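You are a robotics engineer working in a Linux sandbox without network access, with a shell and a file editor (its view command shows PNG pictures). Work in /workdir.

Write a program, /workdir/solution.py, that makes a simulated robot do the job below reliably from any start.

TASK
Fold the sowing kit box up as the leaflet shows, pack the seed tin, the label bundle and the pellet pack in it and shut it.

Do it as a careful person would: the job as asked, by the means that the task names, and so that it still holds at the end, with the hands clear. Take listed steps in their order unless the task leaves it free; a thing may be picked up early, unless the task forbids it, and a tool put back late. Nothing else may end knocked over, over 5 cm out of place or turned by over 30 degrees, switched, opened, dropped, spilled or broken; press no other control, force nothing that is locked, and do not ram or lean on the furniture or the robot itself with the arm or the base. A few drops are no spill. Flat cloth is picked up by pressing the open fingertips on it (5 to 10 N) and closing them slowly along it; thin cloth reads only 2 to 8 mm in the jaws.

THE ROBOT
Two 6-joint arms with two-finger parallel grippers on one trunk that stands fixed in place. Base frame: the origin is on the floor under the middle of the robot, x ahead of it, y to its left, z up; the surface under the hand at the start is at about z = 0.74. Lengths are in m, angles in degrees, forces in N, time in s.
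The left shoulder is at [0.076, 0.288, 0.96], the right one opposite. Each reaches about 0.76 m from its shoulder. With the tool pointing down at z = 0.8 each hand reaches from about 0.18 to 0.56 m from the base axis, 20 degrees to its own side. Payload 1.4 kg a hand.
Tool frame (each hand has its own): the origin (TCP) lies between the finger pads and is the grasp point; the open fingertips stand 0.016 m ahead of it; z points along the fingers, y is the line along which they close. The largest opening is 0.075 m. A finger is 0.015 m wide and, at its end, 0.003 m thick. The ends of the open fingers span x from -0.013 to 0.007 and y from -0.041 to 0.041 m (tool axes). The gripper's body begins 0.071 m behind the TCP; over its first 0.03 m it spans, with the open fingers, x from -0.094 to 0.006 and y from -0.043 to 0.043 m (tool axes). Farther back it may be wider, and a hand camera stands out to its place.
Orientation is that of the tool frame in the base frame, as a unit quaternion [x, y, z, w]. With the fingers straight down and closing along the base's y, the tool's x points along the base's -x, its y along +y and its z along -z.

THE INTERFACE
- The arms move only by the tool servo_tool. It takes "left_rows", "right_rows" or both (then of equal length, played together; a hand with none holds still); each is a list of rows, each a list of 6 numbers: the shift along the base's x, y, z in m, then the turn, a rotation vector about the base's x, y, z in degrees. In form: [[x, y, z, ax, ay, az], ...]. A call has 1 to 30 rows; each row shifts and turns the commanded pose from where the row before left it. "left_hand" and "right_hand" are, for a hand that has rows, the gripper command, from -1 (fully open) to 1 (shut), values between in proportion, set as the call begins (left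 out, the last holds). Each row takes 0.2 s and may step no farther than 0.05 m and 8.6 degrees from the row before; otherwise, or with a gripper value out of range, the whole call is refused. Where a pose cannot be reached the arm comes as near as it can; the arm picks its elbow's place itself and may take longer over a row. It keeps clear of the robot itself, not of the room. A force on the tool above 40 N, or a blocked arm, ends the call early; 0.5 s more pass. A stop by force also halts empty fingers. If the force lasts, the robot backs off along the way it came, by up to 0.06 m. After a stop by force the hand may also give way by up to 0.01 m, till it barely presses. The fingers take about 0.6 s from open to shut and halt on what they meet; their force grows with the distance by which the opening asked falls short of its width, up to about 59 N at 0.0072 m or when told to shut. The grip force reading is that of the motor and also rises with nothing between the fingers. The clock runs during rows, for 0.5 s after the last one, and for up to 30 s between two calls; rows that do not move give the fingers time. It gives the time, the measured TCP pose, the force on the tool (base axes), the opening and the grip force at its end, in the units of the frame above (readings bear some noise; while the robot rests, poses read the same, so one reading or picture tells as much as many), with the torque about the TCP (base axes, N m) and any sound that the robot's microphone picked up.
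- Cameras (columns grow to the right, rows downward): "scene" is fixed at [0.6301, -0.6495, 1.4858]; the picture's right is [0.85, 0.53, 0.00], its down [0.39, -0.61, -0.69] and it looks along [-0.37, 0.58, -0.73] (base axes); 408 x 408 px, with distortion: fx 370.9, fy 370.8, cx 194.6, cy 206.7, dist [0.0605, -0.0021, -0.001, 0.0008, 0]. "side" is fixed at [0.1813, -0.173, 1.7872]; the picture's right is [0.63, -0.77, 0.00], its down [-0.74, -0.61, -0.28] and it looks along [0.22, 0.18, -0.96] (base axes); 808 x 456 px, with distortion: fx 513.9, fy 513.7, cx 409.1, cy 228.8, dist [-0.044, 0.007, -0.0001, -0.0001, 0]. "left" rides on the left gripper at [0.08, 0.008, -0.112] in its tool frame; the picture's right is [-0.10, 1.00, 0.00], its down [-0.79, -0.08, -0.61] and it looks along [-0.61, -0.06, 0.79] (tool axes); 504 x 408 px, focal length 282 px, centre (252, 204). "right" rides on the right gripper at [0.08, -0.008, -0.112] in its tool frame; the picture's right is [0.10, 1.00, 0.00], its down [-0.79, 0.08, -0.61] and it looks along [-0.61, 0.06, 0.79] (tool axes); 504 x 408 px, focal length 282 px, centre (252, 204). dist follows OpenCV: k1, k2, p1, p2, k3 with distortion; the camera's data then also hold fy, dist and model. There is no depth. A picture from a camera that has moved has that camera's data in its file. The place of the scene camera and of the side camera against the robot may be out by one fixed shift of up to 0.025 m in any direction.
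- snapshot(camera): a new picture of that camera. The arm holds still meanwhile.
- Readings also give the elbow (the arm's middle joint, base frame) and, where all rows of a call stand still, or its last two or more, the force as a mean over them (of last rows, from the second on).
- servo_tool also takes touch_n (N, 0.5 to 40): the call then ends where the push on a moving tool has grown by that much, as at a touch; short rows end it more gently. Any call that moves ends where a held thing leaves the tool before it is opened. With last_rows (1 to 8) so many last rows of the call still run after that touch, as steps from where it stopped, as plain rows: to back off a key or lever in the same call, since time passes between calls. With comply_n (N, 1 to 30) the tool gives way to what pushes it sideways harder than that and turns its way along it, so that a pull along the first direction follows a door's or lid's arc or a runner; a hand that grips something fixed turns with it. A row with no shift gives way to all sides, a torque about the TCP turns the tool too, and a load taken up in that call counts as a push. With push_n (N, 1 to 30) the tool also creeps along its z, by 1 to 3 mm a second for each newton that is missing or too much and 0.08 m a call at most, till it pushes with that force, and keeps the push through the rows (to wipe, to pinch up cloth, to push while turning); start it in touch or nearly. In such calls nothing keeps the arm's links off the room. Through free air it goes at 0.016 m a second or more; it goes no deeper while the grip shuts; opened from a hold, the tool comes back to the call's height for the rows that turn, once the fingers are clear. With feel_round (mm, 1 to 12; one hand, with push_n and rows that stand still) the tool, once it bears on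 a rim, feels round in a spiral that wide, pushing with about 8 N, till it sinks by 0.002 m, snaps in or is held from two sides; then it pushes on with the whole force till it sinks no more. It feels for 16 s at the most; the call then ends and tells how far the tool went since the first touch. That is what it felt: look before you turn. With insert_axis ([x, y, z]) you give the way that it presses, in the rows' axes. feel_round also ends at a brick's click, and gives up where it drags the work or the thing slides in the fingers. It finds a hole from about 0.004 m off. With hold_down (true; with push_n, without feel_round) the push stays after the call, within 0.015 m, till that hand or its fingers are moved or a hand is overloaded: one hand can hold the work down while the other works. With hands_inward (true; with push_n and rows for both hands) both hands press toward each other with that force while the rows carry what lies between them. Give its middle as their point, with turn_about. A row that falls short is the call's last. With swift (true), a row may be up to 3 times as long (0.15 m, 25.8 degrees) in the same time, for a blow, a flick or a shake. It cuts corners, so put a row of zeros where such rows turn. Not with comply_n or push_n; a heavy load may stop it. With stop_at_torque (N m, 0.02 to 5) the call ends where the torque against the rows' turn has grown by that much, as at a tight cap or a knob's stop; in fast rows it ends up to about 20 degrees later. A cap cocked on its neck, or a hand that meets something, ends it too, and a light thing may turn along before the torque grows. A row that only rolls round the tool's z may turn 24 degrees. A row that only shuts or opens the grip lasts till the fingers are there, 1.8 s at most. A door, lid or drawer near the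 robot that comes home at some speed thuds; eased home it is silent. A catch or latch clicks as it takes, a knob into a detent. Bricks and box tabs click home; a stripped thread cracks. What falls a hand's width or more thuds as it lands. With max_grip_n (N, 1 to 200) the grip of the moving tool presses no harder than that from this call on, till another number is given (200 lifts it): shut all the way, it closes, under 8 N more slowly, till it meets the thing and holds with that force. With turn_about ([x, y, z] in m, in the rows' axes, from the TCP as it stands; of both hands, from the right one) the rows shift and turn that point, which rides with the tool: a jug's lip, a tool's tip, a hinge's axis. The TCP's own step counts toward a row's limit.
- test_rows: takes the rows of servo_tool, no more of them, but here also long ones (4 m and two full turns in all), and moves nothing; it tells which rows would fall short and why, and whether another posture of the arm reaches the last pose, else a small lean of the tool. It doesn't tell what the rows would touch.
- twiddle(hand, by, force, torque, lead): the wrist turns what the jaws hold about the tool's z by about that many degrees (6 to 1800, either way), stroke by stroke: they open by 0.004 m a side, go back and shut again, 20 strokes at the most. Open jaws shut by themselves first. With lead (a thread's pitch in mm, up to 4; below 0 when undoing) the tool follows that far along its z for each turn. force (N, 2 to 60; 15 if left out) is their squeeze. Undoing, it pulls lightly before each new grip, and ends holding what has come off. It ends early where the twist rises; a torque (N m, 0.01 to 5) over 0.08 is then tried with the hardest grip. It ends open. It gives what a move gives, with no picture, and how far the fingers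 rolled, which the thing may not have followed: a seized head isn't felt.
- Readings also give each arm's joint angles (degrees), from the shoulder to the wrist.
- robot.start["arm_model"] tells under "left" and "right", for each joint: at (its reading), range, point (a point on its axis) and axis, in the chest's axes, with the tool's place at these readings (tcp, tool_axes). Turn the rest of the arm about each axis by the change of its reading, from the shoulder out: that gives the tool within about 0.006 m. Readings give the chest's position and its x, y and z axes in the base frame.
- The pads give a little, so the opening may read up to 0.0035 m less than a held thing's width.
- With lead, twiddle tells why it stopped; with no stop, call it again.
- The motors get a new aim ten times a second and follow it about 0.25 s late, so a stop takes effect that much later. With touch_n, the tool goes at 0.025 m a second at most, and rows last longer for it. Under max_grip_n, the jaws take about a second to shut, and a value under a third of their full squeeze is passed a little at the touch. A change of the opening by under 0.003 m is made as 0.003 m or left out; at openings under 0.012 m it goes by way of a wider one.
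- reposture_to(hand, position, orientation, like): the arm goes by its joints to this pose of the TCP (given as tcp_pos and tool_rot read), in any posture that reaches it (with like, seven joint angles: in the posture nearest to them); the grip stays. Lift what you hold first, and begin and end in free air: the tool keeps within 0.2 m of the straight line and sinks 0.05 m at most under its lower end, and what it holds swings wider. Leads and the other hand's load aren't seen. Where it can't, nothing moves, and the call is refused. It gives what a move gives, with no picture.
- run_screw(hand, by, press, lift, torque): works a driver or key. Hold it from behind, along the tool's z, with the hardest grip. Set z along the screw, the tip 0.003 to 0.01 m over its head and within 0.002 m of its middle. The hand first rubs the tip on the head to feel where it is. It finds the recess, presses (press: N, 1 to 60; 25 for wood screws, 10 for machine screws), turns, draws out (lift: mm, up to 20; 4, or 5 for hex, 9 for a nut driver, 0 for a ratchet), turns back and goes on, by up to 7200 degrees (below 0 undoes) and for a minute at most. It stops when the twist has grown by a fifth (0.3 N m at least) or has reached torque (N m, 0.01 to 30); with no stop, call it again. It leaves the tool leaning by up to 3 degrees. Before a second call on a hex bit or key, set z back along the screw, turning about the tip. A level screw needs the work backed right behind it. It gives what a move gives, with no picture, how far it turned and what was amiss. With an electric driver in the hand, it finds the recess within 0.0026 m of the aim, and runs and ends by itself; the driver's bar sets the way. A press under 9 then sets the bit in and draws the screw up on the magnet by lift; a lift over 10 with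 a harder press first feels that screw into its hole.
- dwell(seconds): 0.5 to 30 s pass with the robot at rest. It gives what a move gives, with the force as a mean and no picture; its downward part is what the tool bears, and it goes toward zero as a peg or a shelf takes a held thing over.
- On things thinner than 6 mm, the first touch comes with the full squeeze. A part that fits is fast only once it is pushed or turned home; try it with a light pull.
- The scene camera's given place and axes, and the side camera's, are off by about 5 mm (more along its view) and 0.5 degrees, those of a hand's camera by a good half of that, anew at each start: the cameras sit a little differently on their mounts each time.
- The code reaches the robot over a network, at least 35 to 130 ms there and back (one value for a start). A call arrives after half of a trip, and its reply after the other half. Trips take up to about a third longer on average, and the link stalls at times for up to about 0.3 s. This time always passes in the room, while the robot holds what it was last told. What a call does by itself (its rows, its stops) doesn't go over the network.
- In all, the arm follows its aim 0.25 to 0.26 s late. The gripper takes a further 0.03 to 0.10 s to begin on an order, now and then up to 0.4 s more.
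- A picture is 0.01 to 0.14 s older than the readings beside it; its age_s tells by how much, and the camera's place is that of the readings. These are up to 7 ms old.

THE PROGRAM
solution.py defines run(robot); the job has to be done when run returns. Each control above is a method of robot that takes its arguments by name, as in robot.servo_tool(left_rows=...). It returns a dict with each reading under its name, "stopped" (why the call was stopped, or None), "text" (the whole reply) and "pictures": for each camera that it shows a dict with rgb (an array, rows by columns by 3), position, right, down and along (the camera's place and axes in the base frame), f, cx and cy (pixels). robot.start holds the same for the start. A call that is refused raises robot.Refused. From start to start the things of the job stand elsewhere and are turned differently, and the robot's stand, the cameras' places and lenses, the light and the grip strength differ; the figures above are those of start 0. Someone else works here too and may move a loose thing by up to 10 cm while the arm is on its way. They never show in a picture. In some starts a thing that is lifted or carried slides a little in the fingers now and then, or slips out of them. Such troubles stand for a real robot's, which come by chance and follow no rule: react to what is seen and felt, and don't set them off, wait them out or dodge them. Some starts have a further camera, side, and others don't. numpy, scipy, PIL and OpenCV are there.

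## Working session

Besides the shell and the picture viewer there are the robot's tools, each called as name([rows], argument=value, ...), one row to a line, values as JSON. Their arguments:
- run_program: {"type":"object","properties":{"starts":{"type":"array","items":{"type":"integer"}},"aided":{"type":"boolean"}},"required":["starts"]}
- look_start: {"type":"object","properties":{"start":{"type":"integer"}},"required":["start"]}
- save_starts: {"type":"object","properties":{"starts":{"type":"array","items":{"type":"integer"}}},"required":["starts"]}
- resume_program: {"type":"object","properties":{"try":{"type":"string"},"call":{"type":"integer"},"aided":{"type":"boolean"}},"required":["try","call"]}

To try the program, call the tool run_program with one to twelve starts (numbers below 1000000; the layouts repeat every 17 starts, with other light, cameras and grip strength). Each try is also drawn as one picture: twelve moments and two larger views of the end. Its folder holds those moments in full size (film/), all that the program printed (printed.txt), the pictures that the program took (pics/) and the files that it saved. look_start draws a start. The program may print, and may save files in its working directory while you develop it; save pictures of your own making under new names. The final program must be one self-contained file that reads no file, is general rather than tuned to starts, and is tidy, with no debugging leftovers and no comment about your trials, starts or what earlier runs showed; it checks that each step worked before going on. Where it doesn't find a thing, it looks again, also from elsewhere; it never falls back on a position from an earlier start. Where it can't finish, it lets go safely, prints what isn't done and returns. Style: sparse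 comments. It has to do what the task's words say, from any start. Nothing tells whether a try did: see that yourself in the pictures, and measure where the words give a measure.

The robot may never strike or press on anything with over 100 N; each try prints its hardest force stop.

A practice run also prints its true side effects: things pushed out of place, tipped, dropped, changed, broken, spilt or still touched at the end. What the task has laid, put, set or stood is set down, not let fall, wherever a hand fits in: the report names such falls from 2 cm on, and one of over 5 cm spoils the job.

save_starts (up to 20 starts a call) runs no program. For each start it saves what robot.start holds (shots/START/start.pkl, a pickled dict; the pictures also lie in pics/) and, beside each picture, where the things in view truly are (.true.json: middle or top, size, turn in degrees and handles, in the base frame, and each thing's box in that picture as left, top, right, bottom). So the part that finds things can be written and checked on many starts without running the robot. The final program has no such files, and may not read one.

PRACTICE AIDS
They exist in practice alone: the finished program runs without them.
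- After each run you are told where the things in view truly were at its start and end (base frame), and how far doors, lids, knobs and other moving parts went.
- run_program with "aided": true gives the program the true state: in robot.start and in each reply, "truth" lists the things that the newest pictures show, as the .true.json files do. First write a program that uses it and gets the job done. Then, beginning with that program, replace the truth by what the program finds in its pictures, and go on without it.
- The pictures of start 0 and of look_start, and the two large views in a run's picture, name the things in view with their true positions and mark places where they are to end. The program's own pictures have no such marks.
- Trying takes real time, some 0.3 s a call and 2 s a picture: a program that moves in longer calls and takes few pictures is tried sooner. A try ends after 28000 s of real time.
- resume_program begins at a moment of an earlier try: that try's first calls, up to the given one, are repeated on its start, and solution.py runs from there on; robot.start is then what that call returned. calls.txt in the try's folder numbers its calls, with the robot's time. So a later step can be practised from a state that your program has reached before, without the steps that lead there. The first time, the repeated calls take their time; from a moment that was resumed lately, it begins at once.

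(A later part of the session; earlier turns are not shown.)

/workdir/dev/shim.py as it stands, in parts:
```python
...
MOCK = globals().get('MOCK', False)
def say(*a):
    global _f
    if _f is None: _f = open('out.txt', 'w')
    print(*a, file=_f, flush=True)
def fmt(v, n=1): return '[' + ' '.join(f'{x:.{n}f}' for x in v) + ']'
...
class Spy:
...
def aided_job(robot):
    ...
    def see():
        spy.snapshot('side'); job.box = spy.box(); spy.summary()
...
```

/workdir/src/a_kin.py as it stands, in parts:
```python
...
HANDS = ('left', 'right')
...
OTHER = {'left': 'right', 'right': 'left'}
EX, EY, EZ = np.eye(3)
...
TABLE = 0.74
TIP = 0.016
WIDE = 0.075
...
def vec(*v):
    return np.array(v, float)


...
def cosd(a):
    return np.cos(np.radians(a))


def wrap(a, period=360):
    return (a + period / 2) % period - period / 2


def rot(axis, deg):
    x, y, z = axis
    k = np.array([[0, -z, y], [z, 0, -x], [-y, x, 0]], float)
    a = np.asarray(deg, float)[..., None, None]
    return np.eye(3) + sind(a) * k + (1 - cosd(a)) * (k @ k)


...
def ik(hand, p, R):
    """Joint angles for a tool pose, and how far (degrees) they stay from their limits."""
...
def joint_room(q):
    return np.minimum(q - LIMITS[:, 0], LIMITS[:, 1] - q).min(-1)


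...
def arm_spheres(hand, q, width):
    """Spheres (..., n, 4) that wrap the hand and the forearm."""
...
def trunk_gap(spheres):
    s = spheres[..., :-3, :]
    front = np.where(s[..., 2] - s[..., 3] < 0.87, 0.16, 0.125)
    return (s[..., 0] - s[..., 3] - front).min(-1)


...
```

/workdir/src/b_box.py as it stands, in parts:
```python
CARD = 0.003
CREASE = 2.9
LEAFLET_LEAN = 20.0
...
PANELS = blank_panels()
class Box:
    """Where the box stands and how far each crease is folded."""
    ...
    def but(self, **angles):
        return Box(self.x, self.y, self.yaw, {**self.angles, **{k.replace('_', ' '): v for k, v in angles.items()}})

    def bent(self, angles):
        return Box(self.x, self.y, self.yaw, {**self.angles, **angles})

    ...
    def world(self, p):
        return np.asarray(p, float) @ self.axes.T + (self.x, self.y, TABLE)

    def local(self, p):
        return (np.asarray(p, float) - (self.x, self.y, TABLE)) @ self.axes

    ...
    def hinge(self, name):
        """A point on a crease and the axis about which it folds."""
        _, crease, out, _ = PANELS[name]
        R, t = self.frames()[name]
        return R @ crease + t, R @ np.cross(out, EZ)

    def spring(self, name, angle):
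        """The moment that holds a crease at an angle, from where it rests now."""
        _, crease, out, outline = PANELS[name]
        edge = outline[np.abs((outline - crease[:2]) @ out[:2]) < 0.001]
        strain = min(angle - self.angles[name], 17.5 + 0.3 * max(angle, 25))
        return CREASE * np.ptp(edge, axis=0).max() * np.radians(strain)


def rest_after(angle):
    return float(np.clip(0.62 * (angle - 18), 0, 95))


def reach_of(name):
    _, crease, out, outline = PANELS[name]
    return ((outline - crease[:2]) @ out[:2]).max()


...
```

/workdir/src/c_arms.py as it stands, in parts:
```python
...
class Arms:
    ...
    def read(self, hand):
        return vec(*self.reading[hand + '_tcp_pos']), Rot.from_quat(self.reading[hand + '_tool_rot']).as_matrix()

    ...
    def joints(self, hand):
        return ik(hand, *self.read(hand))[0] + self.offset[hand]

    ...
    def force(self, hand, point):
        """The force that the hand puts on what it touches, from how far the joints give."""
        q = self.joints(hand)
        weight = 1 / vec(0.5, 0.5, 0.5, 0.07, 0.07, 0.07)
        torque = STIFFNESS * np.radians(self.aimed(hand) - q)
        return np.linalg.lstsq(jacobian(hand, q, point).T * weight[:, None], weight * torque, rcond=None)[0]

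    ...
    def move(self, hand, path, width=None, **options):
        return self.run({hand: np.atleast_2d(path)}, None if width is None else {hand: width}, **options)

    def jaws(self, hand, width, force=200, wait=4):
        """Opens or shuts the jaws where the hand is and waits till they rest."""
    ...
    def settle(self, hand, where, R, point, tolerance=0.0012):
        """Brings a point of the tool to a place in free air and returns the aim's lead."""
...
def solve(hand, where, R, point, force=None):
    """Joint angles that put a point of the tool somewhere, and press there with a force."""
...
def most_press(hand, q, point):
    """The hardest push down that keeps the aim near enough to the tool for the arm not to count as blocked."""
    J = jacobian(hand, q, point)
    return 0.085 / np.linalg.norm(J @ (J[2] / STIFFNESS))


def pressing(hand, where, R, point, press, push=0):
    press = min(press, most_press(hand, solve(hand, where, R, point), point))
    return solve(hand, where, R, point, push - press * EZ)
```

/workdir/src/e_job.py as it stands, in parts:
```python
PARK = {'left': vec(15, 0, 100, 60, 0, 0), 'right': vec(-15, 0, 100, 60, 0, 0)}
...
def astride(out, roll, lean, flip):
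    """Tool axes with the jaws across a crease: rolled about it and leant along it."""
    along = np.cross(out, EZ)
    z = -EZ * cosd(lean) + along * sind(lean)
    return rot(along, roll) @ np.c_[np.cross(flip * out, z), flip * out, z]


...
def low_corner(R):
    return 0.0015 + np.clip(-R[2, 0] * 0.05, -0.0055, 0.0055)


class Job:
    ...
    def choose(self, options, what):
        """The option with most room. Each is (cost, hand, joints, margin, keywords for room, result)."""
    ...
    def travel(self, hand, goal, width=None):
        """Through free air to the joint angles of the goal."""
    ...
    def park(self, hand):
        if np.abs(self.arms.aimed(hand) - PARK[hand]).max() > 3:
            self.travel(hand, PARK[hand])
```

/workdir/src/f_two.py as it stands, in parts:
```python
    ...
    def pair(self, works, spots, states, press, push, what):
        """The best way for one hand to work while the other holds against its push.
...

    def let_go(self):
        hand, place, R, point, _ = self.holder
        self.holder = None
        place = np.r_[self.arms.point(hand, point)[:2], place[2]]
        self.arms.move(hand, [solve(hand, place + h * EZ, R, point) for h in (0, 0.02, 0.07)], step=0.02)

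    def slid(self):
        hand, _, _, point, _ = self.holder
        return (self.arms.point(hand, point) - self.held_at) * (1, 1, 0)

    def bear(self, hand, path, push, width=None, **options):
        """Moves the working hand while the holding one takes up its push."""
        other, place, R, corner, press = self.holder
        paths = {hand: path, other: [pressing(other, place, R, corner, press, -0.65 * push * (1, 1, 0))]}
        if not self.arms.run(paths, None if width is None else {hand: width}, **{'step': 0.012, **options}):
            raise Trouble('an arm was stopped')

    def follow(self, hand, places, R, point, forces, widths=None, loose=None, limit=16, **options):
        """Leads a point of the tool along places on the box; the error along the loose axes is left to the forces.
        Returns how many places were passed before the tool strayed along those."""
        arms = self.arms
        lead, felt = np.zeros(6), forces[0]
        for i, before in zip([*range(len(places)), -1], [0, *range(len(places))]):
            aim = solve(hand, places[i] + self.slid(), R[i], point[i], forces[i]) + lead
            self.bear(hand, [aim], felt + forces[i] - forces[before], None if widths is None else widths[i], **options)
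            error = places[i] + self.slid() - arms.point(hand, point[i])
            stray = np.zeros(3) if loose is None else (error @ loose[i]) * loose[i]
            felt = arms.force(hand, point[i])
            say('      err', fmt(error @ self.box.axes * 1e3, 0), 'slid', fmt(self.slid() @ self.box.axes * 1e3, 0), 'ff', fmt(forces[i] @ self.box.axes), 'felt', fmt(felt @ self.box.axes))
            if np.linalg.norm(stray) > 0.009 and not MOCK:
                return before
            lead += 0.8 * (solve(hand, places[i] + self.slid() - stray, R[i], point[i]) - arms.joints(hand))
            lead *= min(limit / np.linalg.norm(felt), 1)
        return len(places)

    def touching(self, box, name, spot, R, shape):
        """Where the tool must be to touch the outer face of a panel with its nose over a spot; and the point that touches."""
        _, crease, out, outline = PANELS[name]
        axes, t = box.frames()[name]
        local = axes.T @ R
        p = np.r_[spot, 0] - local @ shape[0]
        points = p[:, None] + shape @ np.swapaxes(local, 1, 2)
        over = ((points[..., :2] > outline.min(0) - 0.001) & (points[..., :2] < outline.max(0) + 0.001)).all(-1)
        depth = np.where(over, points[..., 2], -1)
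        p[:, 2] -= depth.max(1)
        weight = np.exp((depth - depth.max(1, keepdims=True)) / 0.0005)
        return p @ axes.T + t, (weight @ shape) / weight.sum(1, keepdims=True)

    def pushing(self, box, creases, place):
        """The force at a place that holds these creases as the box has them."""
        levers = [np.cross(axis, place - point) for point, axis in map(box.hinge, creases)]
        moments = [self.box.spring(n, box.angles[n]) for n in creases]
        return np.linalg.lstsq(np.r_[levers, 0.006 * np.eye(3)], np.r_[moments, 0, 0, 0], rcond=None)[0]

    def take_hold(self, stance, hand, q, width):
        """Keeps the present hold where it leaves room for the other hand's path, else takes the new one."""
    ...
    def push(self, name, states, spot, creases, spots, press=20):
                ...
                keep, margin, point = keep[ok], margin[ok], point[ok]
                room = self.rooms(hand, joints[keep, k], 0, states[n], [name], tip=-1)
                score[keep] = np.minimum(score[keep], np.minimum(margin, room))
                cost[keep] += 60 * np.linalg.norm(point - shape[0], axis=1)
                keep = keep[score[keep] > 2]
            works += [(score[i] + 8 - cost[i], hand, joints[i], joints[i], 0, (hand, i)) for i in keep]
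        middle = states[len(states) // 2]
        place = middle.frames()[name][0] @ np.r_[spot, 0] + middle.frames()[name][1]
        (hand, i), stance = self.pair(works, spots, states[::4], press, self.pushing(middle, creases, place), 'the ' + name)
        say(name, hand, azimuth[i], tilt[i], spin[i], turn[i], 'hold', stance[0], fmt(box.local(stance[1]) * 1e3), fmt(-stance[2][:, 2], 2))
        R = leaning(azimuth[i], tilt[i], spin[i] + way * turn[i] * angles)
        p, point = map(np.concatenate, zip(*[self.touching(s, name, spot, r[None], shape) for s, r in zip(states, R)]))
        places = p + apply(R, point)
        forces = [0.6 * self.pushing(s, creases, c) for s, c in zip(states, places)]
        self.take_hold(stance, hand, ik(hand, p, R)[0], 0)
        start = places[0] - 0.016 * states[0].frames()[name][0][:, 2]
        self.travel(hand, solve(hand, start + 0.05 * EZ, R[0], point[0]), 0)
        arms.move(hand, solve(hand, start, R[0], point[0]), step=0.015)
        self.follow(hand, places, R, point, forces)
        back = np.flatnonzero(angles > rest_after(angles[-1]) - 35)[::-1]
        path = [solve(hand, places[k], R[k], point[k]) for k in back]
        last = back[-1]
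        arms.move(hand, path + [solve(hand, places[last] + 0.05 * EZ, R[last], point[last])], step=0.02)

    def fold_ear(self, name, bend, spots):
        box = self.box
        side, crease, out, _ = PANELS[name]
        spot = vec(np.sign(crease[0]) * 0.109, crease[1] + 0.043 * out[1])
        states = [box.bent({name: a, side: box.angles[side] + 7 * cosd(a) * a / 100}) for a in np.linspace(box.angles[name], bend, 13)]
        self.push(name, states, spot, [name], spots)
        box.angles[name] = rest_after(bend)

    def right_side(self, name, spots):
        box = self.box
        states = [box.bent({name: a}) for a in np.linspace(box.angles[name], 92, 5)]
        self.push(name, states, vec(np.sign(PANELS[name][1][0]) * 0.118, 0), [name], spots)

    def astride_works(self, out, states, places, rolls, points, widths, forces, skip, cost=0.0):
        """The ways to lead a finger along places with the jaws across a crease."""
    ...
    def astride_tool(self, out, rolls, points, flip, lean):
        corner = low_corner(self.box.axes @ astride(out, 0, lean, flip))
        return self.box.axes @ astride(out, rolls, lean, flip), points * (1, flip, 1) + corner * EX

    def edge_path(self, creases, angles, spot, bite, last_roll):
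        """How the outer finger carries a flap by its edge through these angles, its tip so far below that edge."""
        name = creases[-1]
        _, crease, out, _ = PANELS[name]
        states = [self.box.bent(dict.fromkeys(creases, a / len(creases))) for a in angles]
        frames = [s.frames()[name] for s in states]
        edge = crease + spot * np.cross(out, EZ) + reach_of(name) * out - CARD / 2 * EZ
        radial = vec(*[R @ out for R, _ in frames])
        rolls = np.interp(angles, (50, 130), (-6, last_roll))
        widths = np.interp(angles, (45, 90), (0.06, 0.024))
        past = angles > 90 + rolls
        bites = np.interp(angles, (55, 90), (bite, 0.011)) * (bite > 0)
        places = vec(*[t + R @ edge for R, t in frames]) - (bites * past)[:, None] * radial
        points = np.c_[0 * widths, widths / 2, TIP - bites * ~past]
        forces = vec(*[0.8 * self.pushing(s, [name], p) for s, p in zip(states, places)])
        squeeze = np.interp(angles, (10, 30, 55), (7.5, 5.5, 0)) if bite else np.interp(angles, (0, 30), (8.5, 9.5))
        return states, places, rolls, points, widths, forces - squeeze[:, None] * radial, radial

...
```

```bash
cd /workdir; cp src/f_two.py dev/old_two.py; python - <<'E'
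s=open('src/b_box.py').read()
s=s.replace("CREASE = 2.9","CREASE = 1.75")
s=s.replace("return CREASE * np.ptp(edge, axis=0).max() * np.radians(strain)","return CREASE * np.ptp(edge, axis=0).max() * np.radians(strain + 6)")
open('src/b_box.py','w').write(s)
s=open('src/f_two.py').read()
a=s.index("    def follow("); b=s.index("    def touching(")
s=s[:a]+'''    def follow(self, hand, places, R, point, forces, widths=None, limit=14, stride=0.008, **options):
        """Leads a point of the tool along places on the box, a stride ahead of where it has got to."""
        arms = self.arms
        way = np.r_[0, np.cumsum(np.linalg.norm(np.diff(places, axis=0), axis=1))]
        lead, felt, goal, stuck = np.zeros(6), forces[0], 0, 0
        for _ in range(int(2 * way[-1] / stride) + 6):
            aim = solve(hand, places[goal] + self.slid(), R[goal], point[goal], forces[goal]) + lead
            self.bear(hand, [aim], felt, None if widths is None else widths[goal], **options)
            here, felt = arms.point(hand, point[goal]) - self.slid(), arms.force(hand, point[goal])
            at = np.argmin(np.linalg.norm(places - here, axis=1))
            say('      err', goal, at, fmt((places[goal] - here) @ self.box.axes * 1e3, 0), 'slid', fmt(self.slid() @ self.box.axes * 1e3, 0), 'ff', fmt(forces[goal] @ self.box.axes), 'felt', fmt(felt @ self.box.axes))
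            stuck += np.linalg.norm(felt) > limit or -felt[2] > most_press(hand, arms.joints(hand), point[goal]) - 1
            if way[at] > way[-1] - 0.0015 or stuck > 1:
                break
            if not stuck:
                lead += 0.75 * (solve(hand, places[goal] + self.slid(), R[goal], point[goal]) - arms.joints(hand))
                goal = min(np.searchsorted(way, way[at] + stride), len(way) - 1)
        return at

'''+s[b:]
s=s.replace("np.linspace(box.angles[name], bend, 13)","np.linspace(box.angles[name], bend, 49)").replace("np.linspace(box.angles[name], 92, 5)","np.linspace(box.angles[name], 92, 13)")
s=s.replace("states[::4], press","states[::len(states) // 4], press")
s=s.replace("forces = [0.6 * self.pushing(s, creases, c)","forces = [0.8 * self.pushing(s, creases, c)")
s=s.replace("back = np.flatnonzero(angles > rest_after(angles[-1]) - 35)[::-1]","back = np.flatnonzero(angles > rest_after(angles[-1]) - 35)[::-4]")
a=s.index("    def edge_path(")
s=s[:a]+'''    def edge_path(self, name, states, spot, rolls, widths, bites):
        """How the outer finger carries a flap by its edge through these states, its tip so far below that edge."""
        _, crease, out, _ = PANELS[name]
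        frames = [s.frames()[name] for s in states]
        edge = crease + spot * np.cross(out, EZ) + reach_of(name) * out - CARD / 2 * EZ
        edges, radial = vec(*[t + R @ edge for R, t in frames]), vec(*[R @ out for R, _ in frames])
        slope = wrap(np.degrees(np.arctan2(radial[:, 2], radial @ self.box.axes @ out)) - 90) + 90
        bites = np.minimum(bites, np.where(slope < 90, edges[:, 2] - TABLE - 0.003, 1))
        past = slope > 90 + rolls
        places = edges - (bites * past)[:, None] * radial
        points = np.c_[0 * widths, widths / 2, TIP - bites * ~past]
        return places, points, radial, slope

    def wall_path(self, name, angles, spot, last_roll):
        states = [self.box.bent({name: a}) for a in angles]
        rolls, widths = np.interp(angles, (50, 130), (-10, last_roll)), np.interp(angles, (45, 90), (0.05, 0.02))
        places, points, radial, _ = self.edge_path(name, states, spot, rolls, widths, np.interp(angles, (90, 130), (0.013, 0.008)))
        forces = vec(*[0.8 * self.pushing(s, [name], p) for s, p in zip(states, places)])
        return states, places, rolls, points, widths, forces - np.interp(angles, (20, 55), (4.5, 0))[:, None] * radial

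    def fold_over(self, name, bend, spots, holds):
        """Bends a flap whose edge is off the table right over, so that it springs back to upright."""
        arms, out = self.arms, PANELS[name][2]
        works = []
        for spot, last_roll in itertools.product(spots, (-25, -10, 10)):
            path = self.wall_path(name, np.linspace(self.box.angles[name], bend, 7), spot, last_roll)
            found = self.astride_works(out, *path, self.box.flat() + [name], 0.05 * abs(last_roll + 10) + 40 * abs(spot - spots[0]))
            works += [(*w[:5], (*w[5], spot, last_roll)) for w in found]
        (hand, flip, lean, q, spot, last_roll), stance = self.pair(works, holds, path[0], 16, path[5][1], 'the ' + name)
        say(name, hand, flip, lean, spot, last_roll, 'hold', stance[0], fmt(self.box.local(stance[1]) * 1e3), fmt(-stance[2][:, 2] @ self.box.axes, 2))
        self.take_hold(stance, hand, q, 0.04)
        angles = np.linspace(self.box.angles[name], bend, 61)
        states, places, rolls, points, widths, forces = self.wall_path(name, angles, spot, last_roll)
        R, point = self.astride_tool(out, rolls, points, flip, lean)
        self.come_to(hand, places[0] + 0.01 * self.box.axes @ out, R[0], point[0], widths[0])
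        at = self.follow(hand, places, R, point, forces, widths, limit=27)
        back = np.flatnonzero((angles > 62) & (angles <= max(angles[at], 70)))[::-4]
        self.leave(hand, places[back], R[back], point[back], 0.03)
        self.box.angles[name] = max(rest_after(angles[at]), self.box.angles[name])

    def come_to(self, hand, place, R, point, width):
        self.travel(hand, solve(hand, place + self.slid() + 0.06 * EZ, R, point), width)
        self.arms.settle(hand, place + self.slid(), R, point, 0.003)

    def leave(self, hand, places, R, point, width=None):
        path = [solve(hand, p + self.slid(), r, c) for p, r, c in zip(places, R, point)]
        self.bear(hand, path + [solve(hand, places[-1] + self.slid() + 0.055 * EZ, R[-1], point[-1])], np.zeros(3), width, step=0.02)

    def front(self, wall, over):
        top = np.interp(over, (0, 80, 150, 180), (0, 25, 65, 90))
        return self.box.but(front_wall=wall, wall_top=top, inner_wall=over - top)

    def raise_front(self, holds):
        arms, angles = self.arms, self.box.angles
        first, begun = angles['front wall'], angles['wall top'] + angles['inner wall']
        wall = np.linspace(first, 92, 61)
        states = [self.front(a, np.interp(a, (first, 40, 92), (begun, max(begun, 48), max(begun, 58)))) for a in wall]
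        rolls, widths = 0 * wall - 25, 0 * wall + 0.04
        places, points, _, _ = self.edge_path('inner wall', states, 0, rolls, widths, 0.014)
        forces = vec(*[0.8 * self.pushing(s, FRONT, p) for s, p in zip(states, places)])
        path = [a[::10] for a in (states, places, rolls, points, widths, forces)]
        (hand, flip, lean, q), stance = self.pair(self.astride_works(-EY, *path, FRONT), holds, path[0], 14, forces[30], 'the front wall')
        say('front', hand, flip, lean, 'hold', stance[0], fmt(self.box.local(stance[1]) * 1e3), fmt(-stance[2][:, 2] @ self.box.axes, 2))
        self.take_hold(stance, hand, q, 0.04)
        R, point = self.astride_tool(-EY, rolls, points, flip, lean)
        self.come_to(hand, places[0] - 0.012 * self.box.axes[:, 1], R[0], point[0], 0.04)
        at = self.follow(hand, places, R, point, forces, widths, limit=9, stride=0.012)
        back = np.arange(at, min(at - 1, 14), -4)
        self.leave(hand, places[back], R[back], point[back])
        self.box = self.front(rest_after(wall[at]), 25)

    def roll_front(self, holds):
        """The inner finger rolls the wall over and down, the outer one backs it, and the jaws squeeze the tabs home."""
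        arms, angles = self.arms, self.box.angles
        first, begun = angles['front wall'], angles['wall top'] + angles['inner wall']
        knots = vec((first, begun, -25, 56), (max(first, 75), max(begun, 50), -25, 56), (92, max(begun, 68), -25, 56), (92, 90, -20, 56),
                    (91, 120, -10, 46), (90, 150, 0, 24), (90, 165, 0, 15), (90, 180, 0, 5))
        wall, over, rolls, widths = (np.interp(np.arange(0, 7.05, 0.1), range(8), k) for k in knots.T)
        widths = widths / 1000
        states = [self.front(a, b) for a, b in zip(wall, over)]
        places = vec(*[t + R @ (0, -0.1315 - 0.031, 0) for R, t in (s.frames()['inner wall'] for s in states)])
        points = np.c_[0 * widths, -widths / 2 - np.interp(over, (60, 120), (0.003, 0)), 0 * widths + TIP]
        forces = vec(*[0.8 * self.pushing(s, FRONT[a > 85:], p) for s, a, p in zip(states, wall, places)])
        backed = np.clip((over - 110) / 25, 0, 1)[:, None]
        forces = forces * (1 - backed) - 6 * backed * EZ
        path = [a[::10] for a in (states, places, rolls, points, widths, forces)]
        works = self.astride_works(-EY, *path, FRONT + ['left front ear', 'right front ear', 'base'])
        (hand, flip, lean, q), stance = self.pair(works, holds, path[0], 14, forces[20], 'the front wall')
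        say('roll', hand, flip, lean, 'hold', stance[0], fmt(self.box.local(stance[1]) * 1e3), fmt(-stance[2][:, 2] @ self.box.axes, 2))
        self.take_hold(stance, hand, q, 0.04)
        R, point = self.astride_tool(-EY, rolls, points, flip, lean)
        self.come_to(hand, places[0] - 0.014 * self.box.axes[:, 1], R[0], point[0], widths[0])
        at = self.follow(hand, places, R, point, forces, widths, limit=24, max_grip_n=40)
        say('jaws', arms.jaws(hand, 0, 45))
        self.leave(hand, places[[at]], R[[at]], point[[at]], 0.05)

    def lift_edge(self, name, spots):
        """One fingertip pins the card beside a crease while the other catches the flap's edge and rolls it up."""
        arms, box = self.arms, self.box
        _, crease, out, _ = PANELS[name]
        inset = 0.0035 if name == 'inner wall' else 0.009
        width, span = reach_of(name) + inset + 0.011, reach_of(name) * cosd(box.angles[name]) + inset
        parked = {h: arm_spheres(OTHER[h], PARK[OTHER[h]], WIDE) for h in HANDS}

        def pad(R, flip, opening, share=1.0):
            return vec(low_corner(R), -flip * (opening / 2 + 0.001) * (2 * share - 1), TIP)

        options = []
        for hand, flip, lean, spot, top in itertools.product(HANDS, (1, -1), range(-30, 31, 10), spots, (55, 48, 42)):
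            place = box.world(crease + spot * np.cross(out, EZ) - inset * out + CARD / 2 * EZ)
            R = box.axes @ astride(out, np.linspace(-3, top, 4), lean, flip)
            point = pad(R[0], flip, width)
            q, margin = ik(hand, place - R @ point, R)
            if margin.min() > 2:
                aims = vec(*[pressing(hand, place, r, point, 20) for r in R])
                margin = min(margin.min(), joint_room(aims).min() + 3, 500 * trunk_gap(arm_spheres(hand, aims, WIDE)).min())
                weak = max(19 - most_press(hand, q[0], point), 0)
                cost = 0.25 * abs(lean) + 30 * abs(spot - spots[0]) + 1.5 * weak + (55 - top) ** 2 / 30
                keywords = dict(width=width, box=box, skip=box.flat() + [name], other=parked[hand])
                options.append((cost, hand, q, margin, keywords, (hand, flip, lean, top, place)))
        hand, flip, lean, top, place = self.choose(options, 'the ' + name)
        say('lift', name, hand, flip, lean, top, fmt(box.local(place) * 1e3))
        axis, flat = box.hinge(name)[1], box.angles[name] < 5
        R = box.axes @ astride(out, -2.6 if flat else 2, lean, flip)

        def at(place, roll, opening, press, share=1.0):
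            axes, point = rot(axis, roll) @ R, pad(R, flip, opening, share)
            return pressing(hand, place + axes @ (point - pad(R, flip, opening)), axes, point, press)

        def anchor():
            return arms.point(hand, pad(R, flip, arms.width(hand)))

        self.let_go()
        self.park(OTHER[hand])
        self.travel(hand, at(place + 0.06 * EZ, 0, width, 0), width)
        lead = arms.settle(hand, place + 0.008 * EZ, R, pad(R, flip, width))
        arms.move(hand, at(place + lead, 0, width, 2), step=0.004)
        arms.move(hand, at(np.r_[anchor()[:2], place[2]], 0, width, 21, 0.6 if flat else 1), step=0.012)
        arms.move(hand, at(anchor(), 0, span, 21, 0.75 if flat else 1), 0, step=0.002, max_grip_n=16)
        held = arms.jaws(hand, 0, 16, wait=2)
        say('  shut', round(held * 1e3, 1), 'expected', round(span * 1e3, 1))
        place, rolls = anchor(), np.linspace(0, top + 3, 20)
        if held > 0.02:
            arms.move(hand, [at(place, a, held - 0.007 * a / top, 19) for a in rolls[1:]])
        roll = rolls[-1] * (held > 0.02)
        arms.move(hand, at(anchor(), roll, width, 5), width, step=0.003, max_grip_n=200)
        place = anchor() - 0.004 * box.axes @ out
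        arms.move(hand, [at(place + h * EZ, roll * share, width, 0) for h, share in ((0.006, 1), (0.012, 0.6), (0.03, 0.2), (0.07, 0))])
'''
s=s.replace('''    def let_go(self):
        hand, place''','''    def let_go(self):
        if not self.holder:
            return
        hand, place''')
open('src/f_two.py','w').write(s)
s=open('src/e_job.py').read()
s=s.replace("NOSE = ","FRONT = ['front wall', 'wall top', 'inner wall']\nNOSE = ",1)
open('src/e_job.py','w').write(s)
E
cat > dev/t5.py <<'E'
def run(robot):
    spy,job=aided_job(robot)
    def lift(name,spots,least=13):
        for i in range(5):
            if job.box.angles[name]>least: break
            job.lift_edge(name,spots)
            if MOCK: job.box.angles[name]=20
            else: job.see()
    lift('left side',[0,0.03,-0.03]); lift('right side',[0,0.03,-0.03])
    for name,s in (('left side',-1),('right side',1)):
        job.fold_over(name,168,[0,0.03,-0.03],[(s*x,y) for y in (0.03,-0.03,0.06,-0.06,0.1,-0.1) for x in (-0.01,-0.04)])
        if not MOCK: job.see()
    job.let_go();job.park('left');job.park('right');job.see()
E
./mk dev/t5.py
```

```text
row out of reach, call 20 left [-19.  78.  14.  90.  -4. -52.] -2.3
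row out of reach, call 21 left [-19.  74.  14.  90.  -4. -52.] -1.9
row out of reach, call 42 left [-20.  72.  14.  88. -16. -49.] -0.3
dry ok, calls 59
```

run_program(starts=[0], aided=true)

```text
start 0: the program ran to its end; ended at 204 s after 110 calls; force stops 0; side effects: none; picture: runs/035_start0/film.png
truly, at the start (base frame, m): sowing kit box middle [0.406, 0.093, 0.741], turned 16.0 degrees; seed tin middle [0.613, -0.158, 0.75], turned 118.0 degrees; sowing kit box inside top [0.406, 0.094, 0.743], turned 16.0 degrees; label bundle middle [0.431, -0.2, 0.749], turned -17.0 degrees; pellet pack middle [0.342, -0.332, 0.75], turned -178.0 degrees; sowing kit box left side middle [0.305, 0.063, 0.741], turned to -0.0 degrees (shut 90.0, open 0.0); sowing kit box left back ear middle [0.277, 0.159, 0.741], turned to 0.0 degrees (shut 90.0, open 0.0); sowing kit box left front ear middle [0.334, -0.036, 0.741], turned to -0.0 degrees (shut 90.0, open 0.0); sowing kit box back wall middle [0.378, 0.189, 0.741], turned to -0.0 degrees (shut 90.0, open 0.0); sowing kit box front wall middle [0.435, -0.004, 0.741], turned to -0.0 degrees (shut 90.0, open 0.0); sowing kit box wall top middle [0.442, -0.03, 0.741], turned to -0.0 degrees (shut 90.0, open 0.0); sowing kit box inner wall middle [0.45, -0.056, 0.741], turned to 0.0 degrees (shut 90.0, open 0.0); sowing kit box right side middle [0.508, 0.122, 0.741], turned to -0.0 degrees (shut 90.0, open 0.0); sowing kit box left lid wing middle [0.258, 0.257, 0.741], turned to 0.0 degrees (shut 90.0, open 0.0); sowing kit box lid middle [0.351, 0.281, 0.741], turned to 0.0 degrees (shut 90.0, open 0.0); sowing kit box right back ear middle [0.479, 0.218, 0.741], turned to 0.0 degrees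 (shut 90.0, open 0.0)
truly, at the end (base frame, m): sowing kit box middle [0.399, 0.089, 0.742], turned 16.0 degrees; seed tin middle [0.613, -0.158, 0.75], turned 118.0 degrees; sowing kit box inside top [0.398, 0.091, 0.743], turned 16.0 degrees; label bundle middle [0.431, -0.2, 0.749], turned -17.0 degrees; pellet pack middle [0.342, -0.332, 0.75], turned -178.0 degrees; sowing kit box lid flap middle [0.321, 0.366, 0.742], turned to 0.1 degrees (shut 90.0, open 0.0); sowing kit box lid middle [0.346, 0.278, 0.741], turned to -0.0 degrees (shut 90.0, open 0.0); sowing kit box right lid wing middle [0.437, 0.307, 0.742], turned to 0.1 degrees (shut 90.0, open 0.0); sowing kit box right back ear middle [0.459, 0.209, 0.765], turned to -17.5 degrees (shut 90.0, open 0.0); sowing kit box left lid wing middle [0.253, 0.256, 0.742], turned to 0.1 degrees (shut 90.0, open 0.0); sowing kit box back wall middle [0.372, 0.186, 0.741], turned to 0.0 degrees (shut 90.0, open 0.0); sowing kit box left back ear middle [0.28, 0.157, 0.764], turned to -28.5 degrees (shut 90.0, open 0.0); sowing kit box right side middle [0.478, 0.112, 0.766], turned to 88.6 degrees (shut 90.0, open 0.0); sowing kit box left side middle [0.319, 0.067, 0.766], turned to 85.5 degrees (shut 90.0, open 0.0); leaflet middle [0.672, 0.172, 0.873], turned -79.0 degrees; sowing kit box inner wall middle [0.441, -0.06, 0.742], turned to 0.1 degrees (shut 90.0, open 0.0)
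truly, parts that move: sowing kit box left side turns from 90 (shut) to 0 (open) degrees: -0 at the start, -0 to 152.8 on the way, 85.5 at the end; sowing kit box left back ear turns from 90 (shut) to 0 (open) degrees: 0 at the start, -49.3 to 0 on the way, -28.5 at the end; sowing kit box left front ear turns from 90 (shut) to 0 (open) degrees: -0 at the start, -49.3 to 0.3 on the way, -28.5 at the end; sowing kit box back wall turns from 90 (shut) to 0 (open) degrees: -0 at the start, -1.3 to 0.2 on the way, 0 at the end; sowing kit box front wall turns from 90 (shut) to 0 (open) degrees: -0 at the start, -0.1 to 1.3 on the way, -0 at the end; sowing kit box wall top turns from 90 (shut) to 0 (open) degrees: -0 at the start, -0 to 0.3 on the way, 0.3 at the end; sowing kit box inner wall turns from 90 (shut) to 0 (open) degrees: 0 at the start, 0 to 0.1 on the way, 0.1 at the end; sowing kit box right side turns from 90 (shut) to 0 (open) degrees: -0 at the start, -0 to 151.4 on the way, 88.6 at the end
```

```bash
cd /workdir; ./oe | sed -E 's/[LR]\[[^]]*\] w0 f\[[^]]*\] ?//' | cut -c1-170 | head -130
```

```text
== box 406 93 16.3
lift left side left -1 -20 48 [-72.5 -30.0 3.0]
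#2 R[-171 -445 244] w75 f[0 1 0]
#3 L[-108 -34 62] w69 f[-1 2 0]
#4 L[-107 -35 12] w69 f[1 0 0]
#5 L[-109 -32 6] w69 f[0 -2 -6]
#6 L[-113 -29 3] w69 f[-1 0 -21]
#7 L[-107 -26 3] w57 f[-1 1 -20]  box 403 91 16.0
#8 L[-105 -28 3] w52 f[1 0 -21]  box 402 91 16.1
#9 L[-105 -28 3] w52 f[1 -1 -21]
  shut 52.5 expected 57.8
#10 LS=6 box 401 91 16.0
#11 L[-105 -27 32] w68 f[0 0 -4]
#12 L[-114 -26 74] w69 f[-1 0 1] LS=7 box 401 91 15.9
== box 401 91 15.9 LS=7
lift left side left -1 -10 42 [-72.5 -0.0 3.0]
#14 L[-108 -4 67] w69 f[-1 0 0]
#15 L[-107 -6 15] w69 f[-1 0 1]
#16 L[-108 -6 14] w69 f[0 0 0]
#17 L[-109 -3 7] w69 f[1 0 -4]
#18 L[-111 -2 5] w69 f[0 1 -21]
#19 L[-103 -2 5] w53 f[1 1 -19]  box 400 91 15.9
#20 L[-104 -2 5] w53 f[0 1 -19]
#21 L[-104 -2 5] w53 f[1 1 -19]
  shut 52.9 expected 57.5
#22 L[-96 -1 19] w43 f[3 0 -16] LS=52 box 401 91 15.8
#23 L[-106 -1 31] w69 f[0 1 -6] LS=22
#24 L[-117 -1 77] w69 f[-1 2 1] FW=1 box 404 91 15.7
== box 404 91 15.7 FW=1 LS=22
lift right side left 1 0 55 [72.5 30.0 3.0]
#26 L[107 28 65] w69 f[1 0 0] RFE=1
#27 L[108 28 14] w69 f[0 -1 0]
#28 L[108 29 11] w69 f[-2 3 -1]
#29 L[108 29 3] w69 f[1 0 -4]
#30 L[107 29 -1] w69 f[3 -1 -19]
#31 L[101 26 0] w56 f[-2 2 -21]  box 406 92 15.8
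#32 L[101 27 -1] w56 f[-1 0 -20]
#33 L[101 27 -1] w56 f[-2 1 -21]
  shut 55.9 expected 57.8
#34 L[79 27 8] w9 f[-1 0 -12] FW=0 RS=10 box 406 91 15.2
#35 L[97 26 36] w69 f[-1 1 -3]
#36 L[107 23 79] w69 f[4 -3 0]  box 405 92 15.2
== box 405 92 15.2 LS=22 RS=10 RFE=1
lift right side left 1 0 55 [72.5 30.0 3.0]
#38 L[107 31 64] w69 f[-1 1 1]
#39 L[109 29 17] w69 f[-1 1 0]
#40 L[109 29 15] w69 f[-1 0 -1]
#41 L[108 30 12] w69 f[0 0 0]
#42 L[108 30 5] w69 f[1 0 -3]
#43 L[106 29 2] w69 f[1 -1 -19]
#44 L[101 29 2] w56 f[1 -1 -20] RS=12 box 405 92 15.7
#45 L[100 28 2] w56 f[0 0 -20]
#46 L[100 28 2] w56 f[0 0 -18]
  shut 56.2 expected 57.1
#47 L[89 29 27] w36 f[0 -2 -17] RS=71 box 400 90 14.9
#48 L[97 30 37] w68 f[0 0 -2] RS=34 box 398 89 14.8
#49 L[110 28 83] w68 f[2 -1 0]  box 398 90 14.8
== box 398 90 14.8 LS=22 RS=34 RFE=1
pair the left side 16.2
left side right 1 0 -0.03 -25 hold left [40.0 30.0 3.0] [0.13 0.48 0.87]
#51 
#52 
#53 
#54 
#55 R[-111 -30 71] w50 f[0 0 1]
#56 R[-110 -28 12] w50 f[-1 0 0]
#57 R[-97 -28 13] w50 f[5 1 -2] LS=21 | err 0 2 [-6 -3 -3] slid [-3 -1 0] ff [4.1 0 -1.2] felt [3.5 0 -2.0]
#58 R[-96 -28 17] w50 f[0 -1 2] LS=26 | err 6 5 [-1 -3 4] slid [-3 -1 0] ff [2.8 0 -0.2] felt [1.5 -0.6 1.6]
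#59 R[-94 -29 25] w50 f[1 0 2] LS=35 | err 9 8 [2 -1 1] slid [-1 0 0] ff [2.4 0 0.5] felt [1.3 -0.7 2.0]
#60 R[-92 -29 31] w46 f[3 0 2] LS=43 box 399 89 15.1 | err 12 12 [2 0 -1] ff [2.2 0 1.3] felt [1.7 -0.6 1.8]
#61 R[-92 -30 34] w40 f[3 0 2] LS=46 | err 16 14 [6 1 0] slid [0 -1 0] ff [2.6 0 1.5] felt [3.7 -0.4 1.3]
#62 R[-90 -30 36] w37 f[4 -1 0] LS=50 | err 18 16 [5 1 0] slid [-2 -1 0] ff [2.8 0 1.4] felt [4.8 -0.6 0.8]
#63 R[-88 -31 38] w33 f[4 0 0] LS=55 box 399 89 15.2 | err 20 18 [4 2 0] slid [-3 -1 0] ff [3 0 1.2] felt [5.5 -0.4 0.2]
#64 R[-72 -31 46] w30 f[5 0 1] LS=80 | err 22 29 [-10 2 -6] slid [-3 -1 0] ff [4.3 0 1.3] felt [5.1 0.1 -0.6]
#65 R[-60 -31 45] w20 f[4 1 -2] LS=106 | err 34 38 [-8 1 -3] slid [-3 -1 0] ff [5 0 -1.1] felt [4.8 0.3 -2.4]
#66 R[-51 -30 40] w20 f[2 1 -2] LS=124 | err 43 44 [-3 1 -1] slid [-3 -1 0] ff [4.4 0 -3.0] felt [3.9 0.2 -4.1]
#67 R[-45 -30 35] w20 f[4 3 -8] LS=136 LFE=-2 LBE=-2 | err 49 48 [0 0 -2] slid [-2 -1 0] ff [3.7 0 -4.3] felt [3.7 0.2 -6.1]
#68 R[-44 -30 32] w20 f[5 2 -9] LS=140 LFE=-10 LBE=-10 | err 53 49 [4 0 -6] slid [-2 -1 0] ff [3.1 0 -5.1] felt [5 0.3 -10.0]
#69 R[-42 -30 30] w20 f[5 1 -11] LS=143 LFE=-17 LBE=-17 | err 54 51 [2 0 -5] slid [-3 -1 0] ff [2.9 0 -5.2] felt [6.1 0.3 -12.2]
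#70 R[-41 -30 29] w20 f[5 0 -13] LS=146 LFE=-24 LBE=-24 | err 56 52 [2 0 -7] slid [-3 -1 0] ff [2.5 0 -5.6] felt [7.4 0.4 -15.2]
#71 R[-40 -29 26] w20 f[7 1 -16] LS=149 LFE=-34 LBE=-34 | err 57 54 [1 0 -6] slid [-4 -1 0] ff [2.2 0 -5.7] felt [8.5 0.5 -17.4]
#72 R[-39 -29 24] w20 f[6 1 -13] LS=153 LFE=-49 LBE=-49 | err 57 55 [0 0 -4] slid [-4 -1 0] ff [2.2 0 -5.7] felt [7.8 0.7 -16.5]
#73 R[-86 -31 90] w30 f[-2 -2 0] LS=86 LFE=-28 LBE=-28
== box 399 89 15.2 LS=86 LFE=-28 LBE=-28 RS=34 RFE=1
pair the right side 9.2
right side left 1 20 0 -10 hold right [-10.0 -100.0 3.0] [-0.07 -0.25 0.97]
#75 
#76 
#77 
#78 
#79 
#80 
#81 L[107 -9 85] w50 f[1 -1 0]
#82 L[107 -10 27] w50 f[2 -1 0]
#83 L[93 -7 22] w50 f[-4 0 0] RS=35 | err 0 1 [3 -3 0] ff [-2.5 0 -1.2] felt [-1.9 -0.5 -1.7]
#84 L[90 -7 28] w50 f[-5 2 1] RS=44 | err 6 5 [0 -2 2] ff [-1.7 0 0.2] felt [-1.3 -0.8 0.4]
#85 L[89 -9 36] w43 f[-5 1 3] FW=1 BW=-1 RS=52 box 399 89 15.2 tilt1 | err 10 9 [-2 0 -1] ff [-1.7 0 1.2] felt [-1.3 -0.9 0.9]
#86 L[83 -9 39] w37 f[-3 0 1] RS=63 | err 14 14 [0 0 -1] slid [0 1 0] ff [-2.4 0 1.2] felt [-2.1 -0.8 0.5]
#87 L[78 -9 42] w29 f[-1 -1 0] RS=74 box 399 89 15.7 tilt1 | err 19 19 [0 -1 -1] slid [0 1 0] ff [-3.2 0 0.9] felt [-3 -1 -0.1]
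#88 L[73 -8 42] w27 f[-6 1 1] FW=0 BW=0 RS=82 box 399 89 15.7 | err 21 23 [3 4 -2] slid [0 1 0] ff [-4.5 0 0.9] felt [-3.8 -0.7 -0.5]
#89 L[66 -8 42] w20 f[-6 3 0] RS=97 box 399 89 15.8 | err 29 31 [2 2 0] ff [-5 0 -0.5] felt [-4 -0.2 -1.8]
#90 L[54 -8 39] w20 f[-4 2 -1] RS=118 box 399 89 15.9 | err 37 39 [2 2 2] ff [-4.8 0 -2.1] felt [-3.8 0.2 -2.5]
#91 L[47 -8 34] w20 f[-4 2 -2] RS=131 RFE=0 | err 44 45 [-1 2 3] ff [-4.2 0 -3.5] felt [-3.2 0.6 -2.8]
#92 L[44 -8 31] w20 f[-3 1 -5] RS=136 RFE=-1 RBE=-1 | err 51 47 [-6 1 -3] ff [-3.3 0 -4.8] felt [-2.9 0.4 -5.3]
#93 L[43 -7 30] w20 f[-5 0 -5] RS=137 RFE=-3 RBE=-3 | err 53 48 [-7 2 -5] ff [-3 0 -5.2] felt [-2.9 0 -7.2]
#94 L[42 -7 29] w20 f[-3 -1 -8] RS=139 RFE=-5 RBE=-5 | err 54 49 [-7 2 -5] ff [-2.8 0 -5.3] felt [-3.3 -0.4 -8.6]
#95 L[42 -8 28] w20 f[-4 0 -8] RS=140 RFE=-7 RBE=-7 | err 55 50 [-7 2 -6] ff [-2.6 0 -5.5] felt [-3.6 -0.7 -10.3]
#96 L[41 -7 27] w20 f[-4 0 -10] RS=141 RFE=-9 RBE=-9 | err 56 50 [-6 2 -6] ff [-2.4 0 -5.6] felt [-3.8 -1.2 -12.3]
#97 L[40 -7 27] w20 f[-5 -1 -11] RS=142 RFE=-12 RBE=-12 | err 56 51 [-5 2 -6] ff [-2.4 0 -5.6] felt [-4.2 -1.3 -13.6]
#98 L[39 -7 25] w20 f[-3 0 -12] RS=144 RFE=-15 RBE=-15 | err 57 52 [-5 2 -6] slid [1 0 0] ff [-2.2 0 -5.8] felt [-4.1 -1.6 -15.5]
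#99 L[39 -7 25] w20 f[-4 -1 -14] RS=145 RFE=-18 RBE=-18 | err 58 53 [-5 2 -7] slid [0 1 0] ff [-2 0 -5.9] felt [-4.2 -1.8 -17.5]
#100 L[38 -7 24] w20 f[-4 -1 -17] RS=147 RFE=-22 RBE=-22 | err 59 53 [-5 3 -7] slid [0 1 0] ff [-1.8 0 -6.0] felt [-4.1 -2.2 -19.8]
#101 L[38 -7 22] w20 f[-3 -1 -20] RS=148 RFE=-25 RBE=-26 | err 59 54 [-5 3 -6] slid [0 1 0] ff [-1.8 0 -6.0] felt [-4.2 -2.3 -21.2]
#102 L[36 -6 20] w20 f[-4 -2 -21] RS=149 RFE=-29 RBE=-29 | err 60 56 [-4 2 -5] slid [0 2 0] ff [-1.5 0 -6.2] felt [-4.1 -2.3 -22.8]
#103 L[35 -6 20] w20 f[-4 -2 -20] RS=150 RFE=-32 RBE=-33 | err 60 57 [-2 2 -5] slid [0 2 0] ff [-1.5 0 -6.2] felt [-4.1 -2.4 -24.1]
#104 L[35 -6 19] w20 f[-4 -1 -21] RS=151 RFE=-37 RBE=-38 | err 60 57 [-2 1 -4] slid [0 2 0] ff [-1.5 0 -6.2] felt [-4.3 -2.3 -23.8]
#105 L[84 -8 91] w30 f[1 0 0] RS=89 RFE=-17 RBE=-18
== box 399 89 15.9 LS=86 LFE=-28 LBE=-28 RS=89 RFE=-17 RBE=-18
#107 
#108 L[49 289 247] w30 f[-1 0 0]
#109 
== box 399 89 15.9 LS=86 LFE=-28 LBE=-28 RS=89 RFE=-17 RBE=-18
```

```bash
cd /workdir; cat > dev/t3.py <<'E'
def run(robot):
    spy,job=aided_job(robot)
    def see(**k):
        if MOCK: job.box=job.box.but(**k)
        else: job.see()
    if MOCK: job.box=Box(.399,.089,15.9).but(left_side=86,right_side=89,left_front_ear=-28,left_back_ear=-28,right_front_ear=-17,right_back_ear=-17)
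    for name in ('left front ear','right front ear'):
        job.fold_ear(name,155,[(0,0.06),(0,0.1),(0,0.15),(0,0.2)]); see()
    for name in ('left back ear','right back ear'):
        job.fold_ear(name,155,[(0,-0.1),(0,-0.15)]); see()
    say('STAGE lift')
    for i in range(5):
        if job.box.angles['inner wall']+job.box.angles['wall top']>11: break
        job.lift_edge('inner wall',[0,0.02,-0.02]); see(inner_wall=16)
    spots=[(0,0.04),(0.03,0.04),(-0.03,0.04)]
    for name in ('left side','right side'):
        if job.box.angles[name]<84: job.right_side(name,spots+[(0,0.1),(0,0.15),(0,-0.1)]); see()
    say('STAGE raise')
    job.raise_front(spots); see()
    say('STAGE roll')
    job.roll_front(spots); see()
    job.let_go();job.park('left');job.park('right');job.see()
E
./mk dev/t3.py
```

```text
Traceback (most recent call last):
  File "/workdir/dev/dry.py", line 39, in <module>
    G={'__name__':'sol','MOCK':True};exec(compile(src,'solution.py','exec'),G);m=Mock();G['run'](m);print('dry ok, calls',m.n)
                                                                                        ~~~~~~~~^^^
  File "solution.py", line 929, in run
    job.lift_edge('inner wall',[0,0.02,-0.02]); see(inner_wall=16)
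    ~~~~~~~~~~~~~^^^^^^^^^^^^^^^^^^^^^^^^^^^^^
  File "solution.py", line 816, in lift_edge
    hand, flip, lean, top, place = self.choose(options, 'the ' + name)
                                   ~~~~~~~~~~~^^^^^^^^^^^^^^^^^^^^^^^^
  File "solution.py", line 472, in choose
    raise Trouble(f'no way to reach {what}')
sol.Trouble: no way to reach the inner wall
```

resume_program(try="runs/035_start0", call=110, aided=true)

```text
start 0: the program crashed; ended at 488 s after 169 calls; force stops 0; side effects: kit box is still touched; picture: runs/036_start0/film.png
truly, at the start (base frame, m): sowing kit box middle [0.406, 0.093, 0.741], turned 16.0 degrees; seed tin middle [0.613, -0.158, 0.75], turned 118.0 degrees; sowing kit box inside top [0.406, 0.094, 0.743], turned 16.0 degrees; label bundle middle [0.431, -0.2, 0.749], turned -17.0 degrees; pellet pack middle [0.342, -0.332, 0.75], turned -178.0 degrees; sowing kit box left side middle [0.305, 0.063, 0.741], turned to -0.0 degrees (shut 90.0, open 0.0); sowing kit box left back ear middle [0.277, 0.159, 0.741], turned to 0.0 degrees (shut 90.0, open 0.0); sowing kit box left front ear middle [0.334, -0.036, 0.741], turned to -0.0 degrees (shut 90.0, open 0.0); sowing kit box back wall middle [0.378, 0.189, 0.741], turned to -0.0 degrees (shut 90.0, open 0.0); sowing kit box front wall middle [0.435, -0.004, 0.741], turned to -0.0 degrees (shut 90.0, open 0.0); sowing kit box wall top middle [0.442, -0.03, 0.741], turned to -0.0 degrees (shut 90.0, open 0.0); sowing kit box inner wall middle [0.45, -0.056, 0.741], turned to 0.0 degrees (shut 90.0, open 0.0); sowing kit box right side middle [0.508, 0.122, 0.741], turned to -0.0 degrees (shut 90.0, open 0.0); sowing kit box left lid wing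 middle [0.258, 0.257, 0.741], turned to 0.0 degrees (shut 90.0, open 0.0); sowing kit box lid middle [0.351, 0.281, 0.741], turned to 0.0 degrees (shut 90.0, open 0.0); sowing kit box right back ear middle [0.479, 0.218, 0.741], turned to 0.0 degrees (shut 90.0, open 0.0)
truly, at the end (base frame, m): sowing kit box middle [0.397, 0.087, 0.741], turned 16.0 degrees; seed tin middle [0.613, -0.158, 0.75], turned 118.0 degrees; sowing kit box inside top [0.396, 0.089, 0.743], turned 16.0 degrees; label bundle middle [0.431, -0.2, 0.749], turned -17.0 degrees; pellet pack middle [0.342, -0.332, 0.75], turned -178.0 degrees; sowing kit box back wall middle [0.369, 0.184, 0.741], turned to 0.1 degrees (shut 90.0, open 0.0); sowing kit box left back ear middle [0.321, 0.147, 0.767], turned to 79.1 degrees (shut 90.0, open 0.0); sowing kit box right back ear middle [0.429, 0.178, 0.766], turned to 78.2 degrees (shut 90.0, open 0.0); sowing kit box left side middle [0.317, 0.064, 0.766], turned to 86.0 degrees (shut 90.0, open 0.0); sowing kit box right side middle [0.476, 0.11, 0.766], turned to 88.6 degrees (shut 90.0, open 0.0); sowing kit box inner wall middle [0.439, -0.06, 0.751], turned to 21.2 degrees (shut 90.0, open 0.0); sowing kit box right front ear middle [0.488, 0.011, 0.766], turned to 31.8 degrees (shut 90.0, open 0.0); sowing kit box wall top middle [0.432, -0.036, 0.742], turned to -0.1 degrees (shut 90.0, open 0.0); sowing kit box front wall middle [0.424, -0.01, 0.742], turned to 0.4 degrees (shut 90.0, open 0.0); sowing kit box left front ear middle [0.343, -0.035, 0.765], turned to -3.9 degrees (shut 90.0, open 0.0); sowing kit box lid middle [0.343, 0.276, 0.742], turned to -0.1 degrees (shut 90.0, open 0.0)
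truly, parts that move: sowing kit box left side turns from 90 (shut) to 0 (open) degrees: -0 at the start, -0 to 152.8 on the way, 86 at the end; sowing kit box left back ear turns from 90 (shut) to 0 (open) degrees: 0 at the start, -49.3 to 155 on the way, 79.1 at the end; sowing kit box left front ear turns from 90 (shut) to 0 (open) degrees: -0 at the start, -49.3 to 15.5 on the way, -3.9 at the end; sowing kit box back wall turns from 90 (shut) to 0 (open) degrees: -0 at the start, -1.3 to 2 on the way, 0.1 at the end; sowing kit box front wall turns from 90 (shut) to 0 (open) degrees: -0 at the start, -7.2 to 3.3 on the way, 0.4 at the end; sowing kit box wall top turns from 90 (shut) to 0 (open) degrees: -0 at the start, -0.5 to 6.3 on the way, -0.1 at the end; sowing kit box inner wall turns from 90 (shut) to 0 (open) degrees: 0 at the start, 0 to 49.1 on the way, 21.2 at the end; sowing kit box right side turns from 90 (shut) to 0 (open) degrees: -0 at the start, -0 to 151.4 on the way, 88.6 at the end
Traceback (most recent call last):
  File "solution.py", line 936, in run
    job.roll_front(spots); see()
    ~~~~~~~~~~~~~~^^^^^^^
  File "solution.py", line 778, in roll_front
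    forces = vec(*[0.8 * self.pushing(s, FRONT[a > 85:], p) for s, a, p in zip(states, wall, places)])
                                         ~~~~~^^^^^^^^^
TypeError: slice indices must be integers or None or have an __index__ method
```

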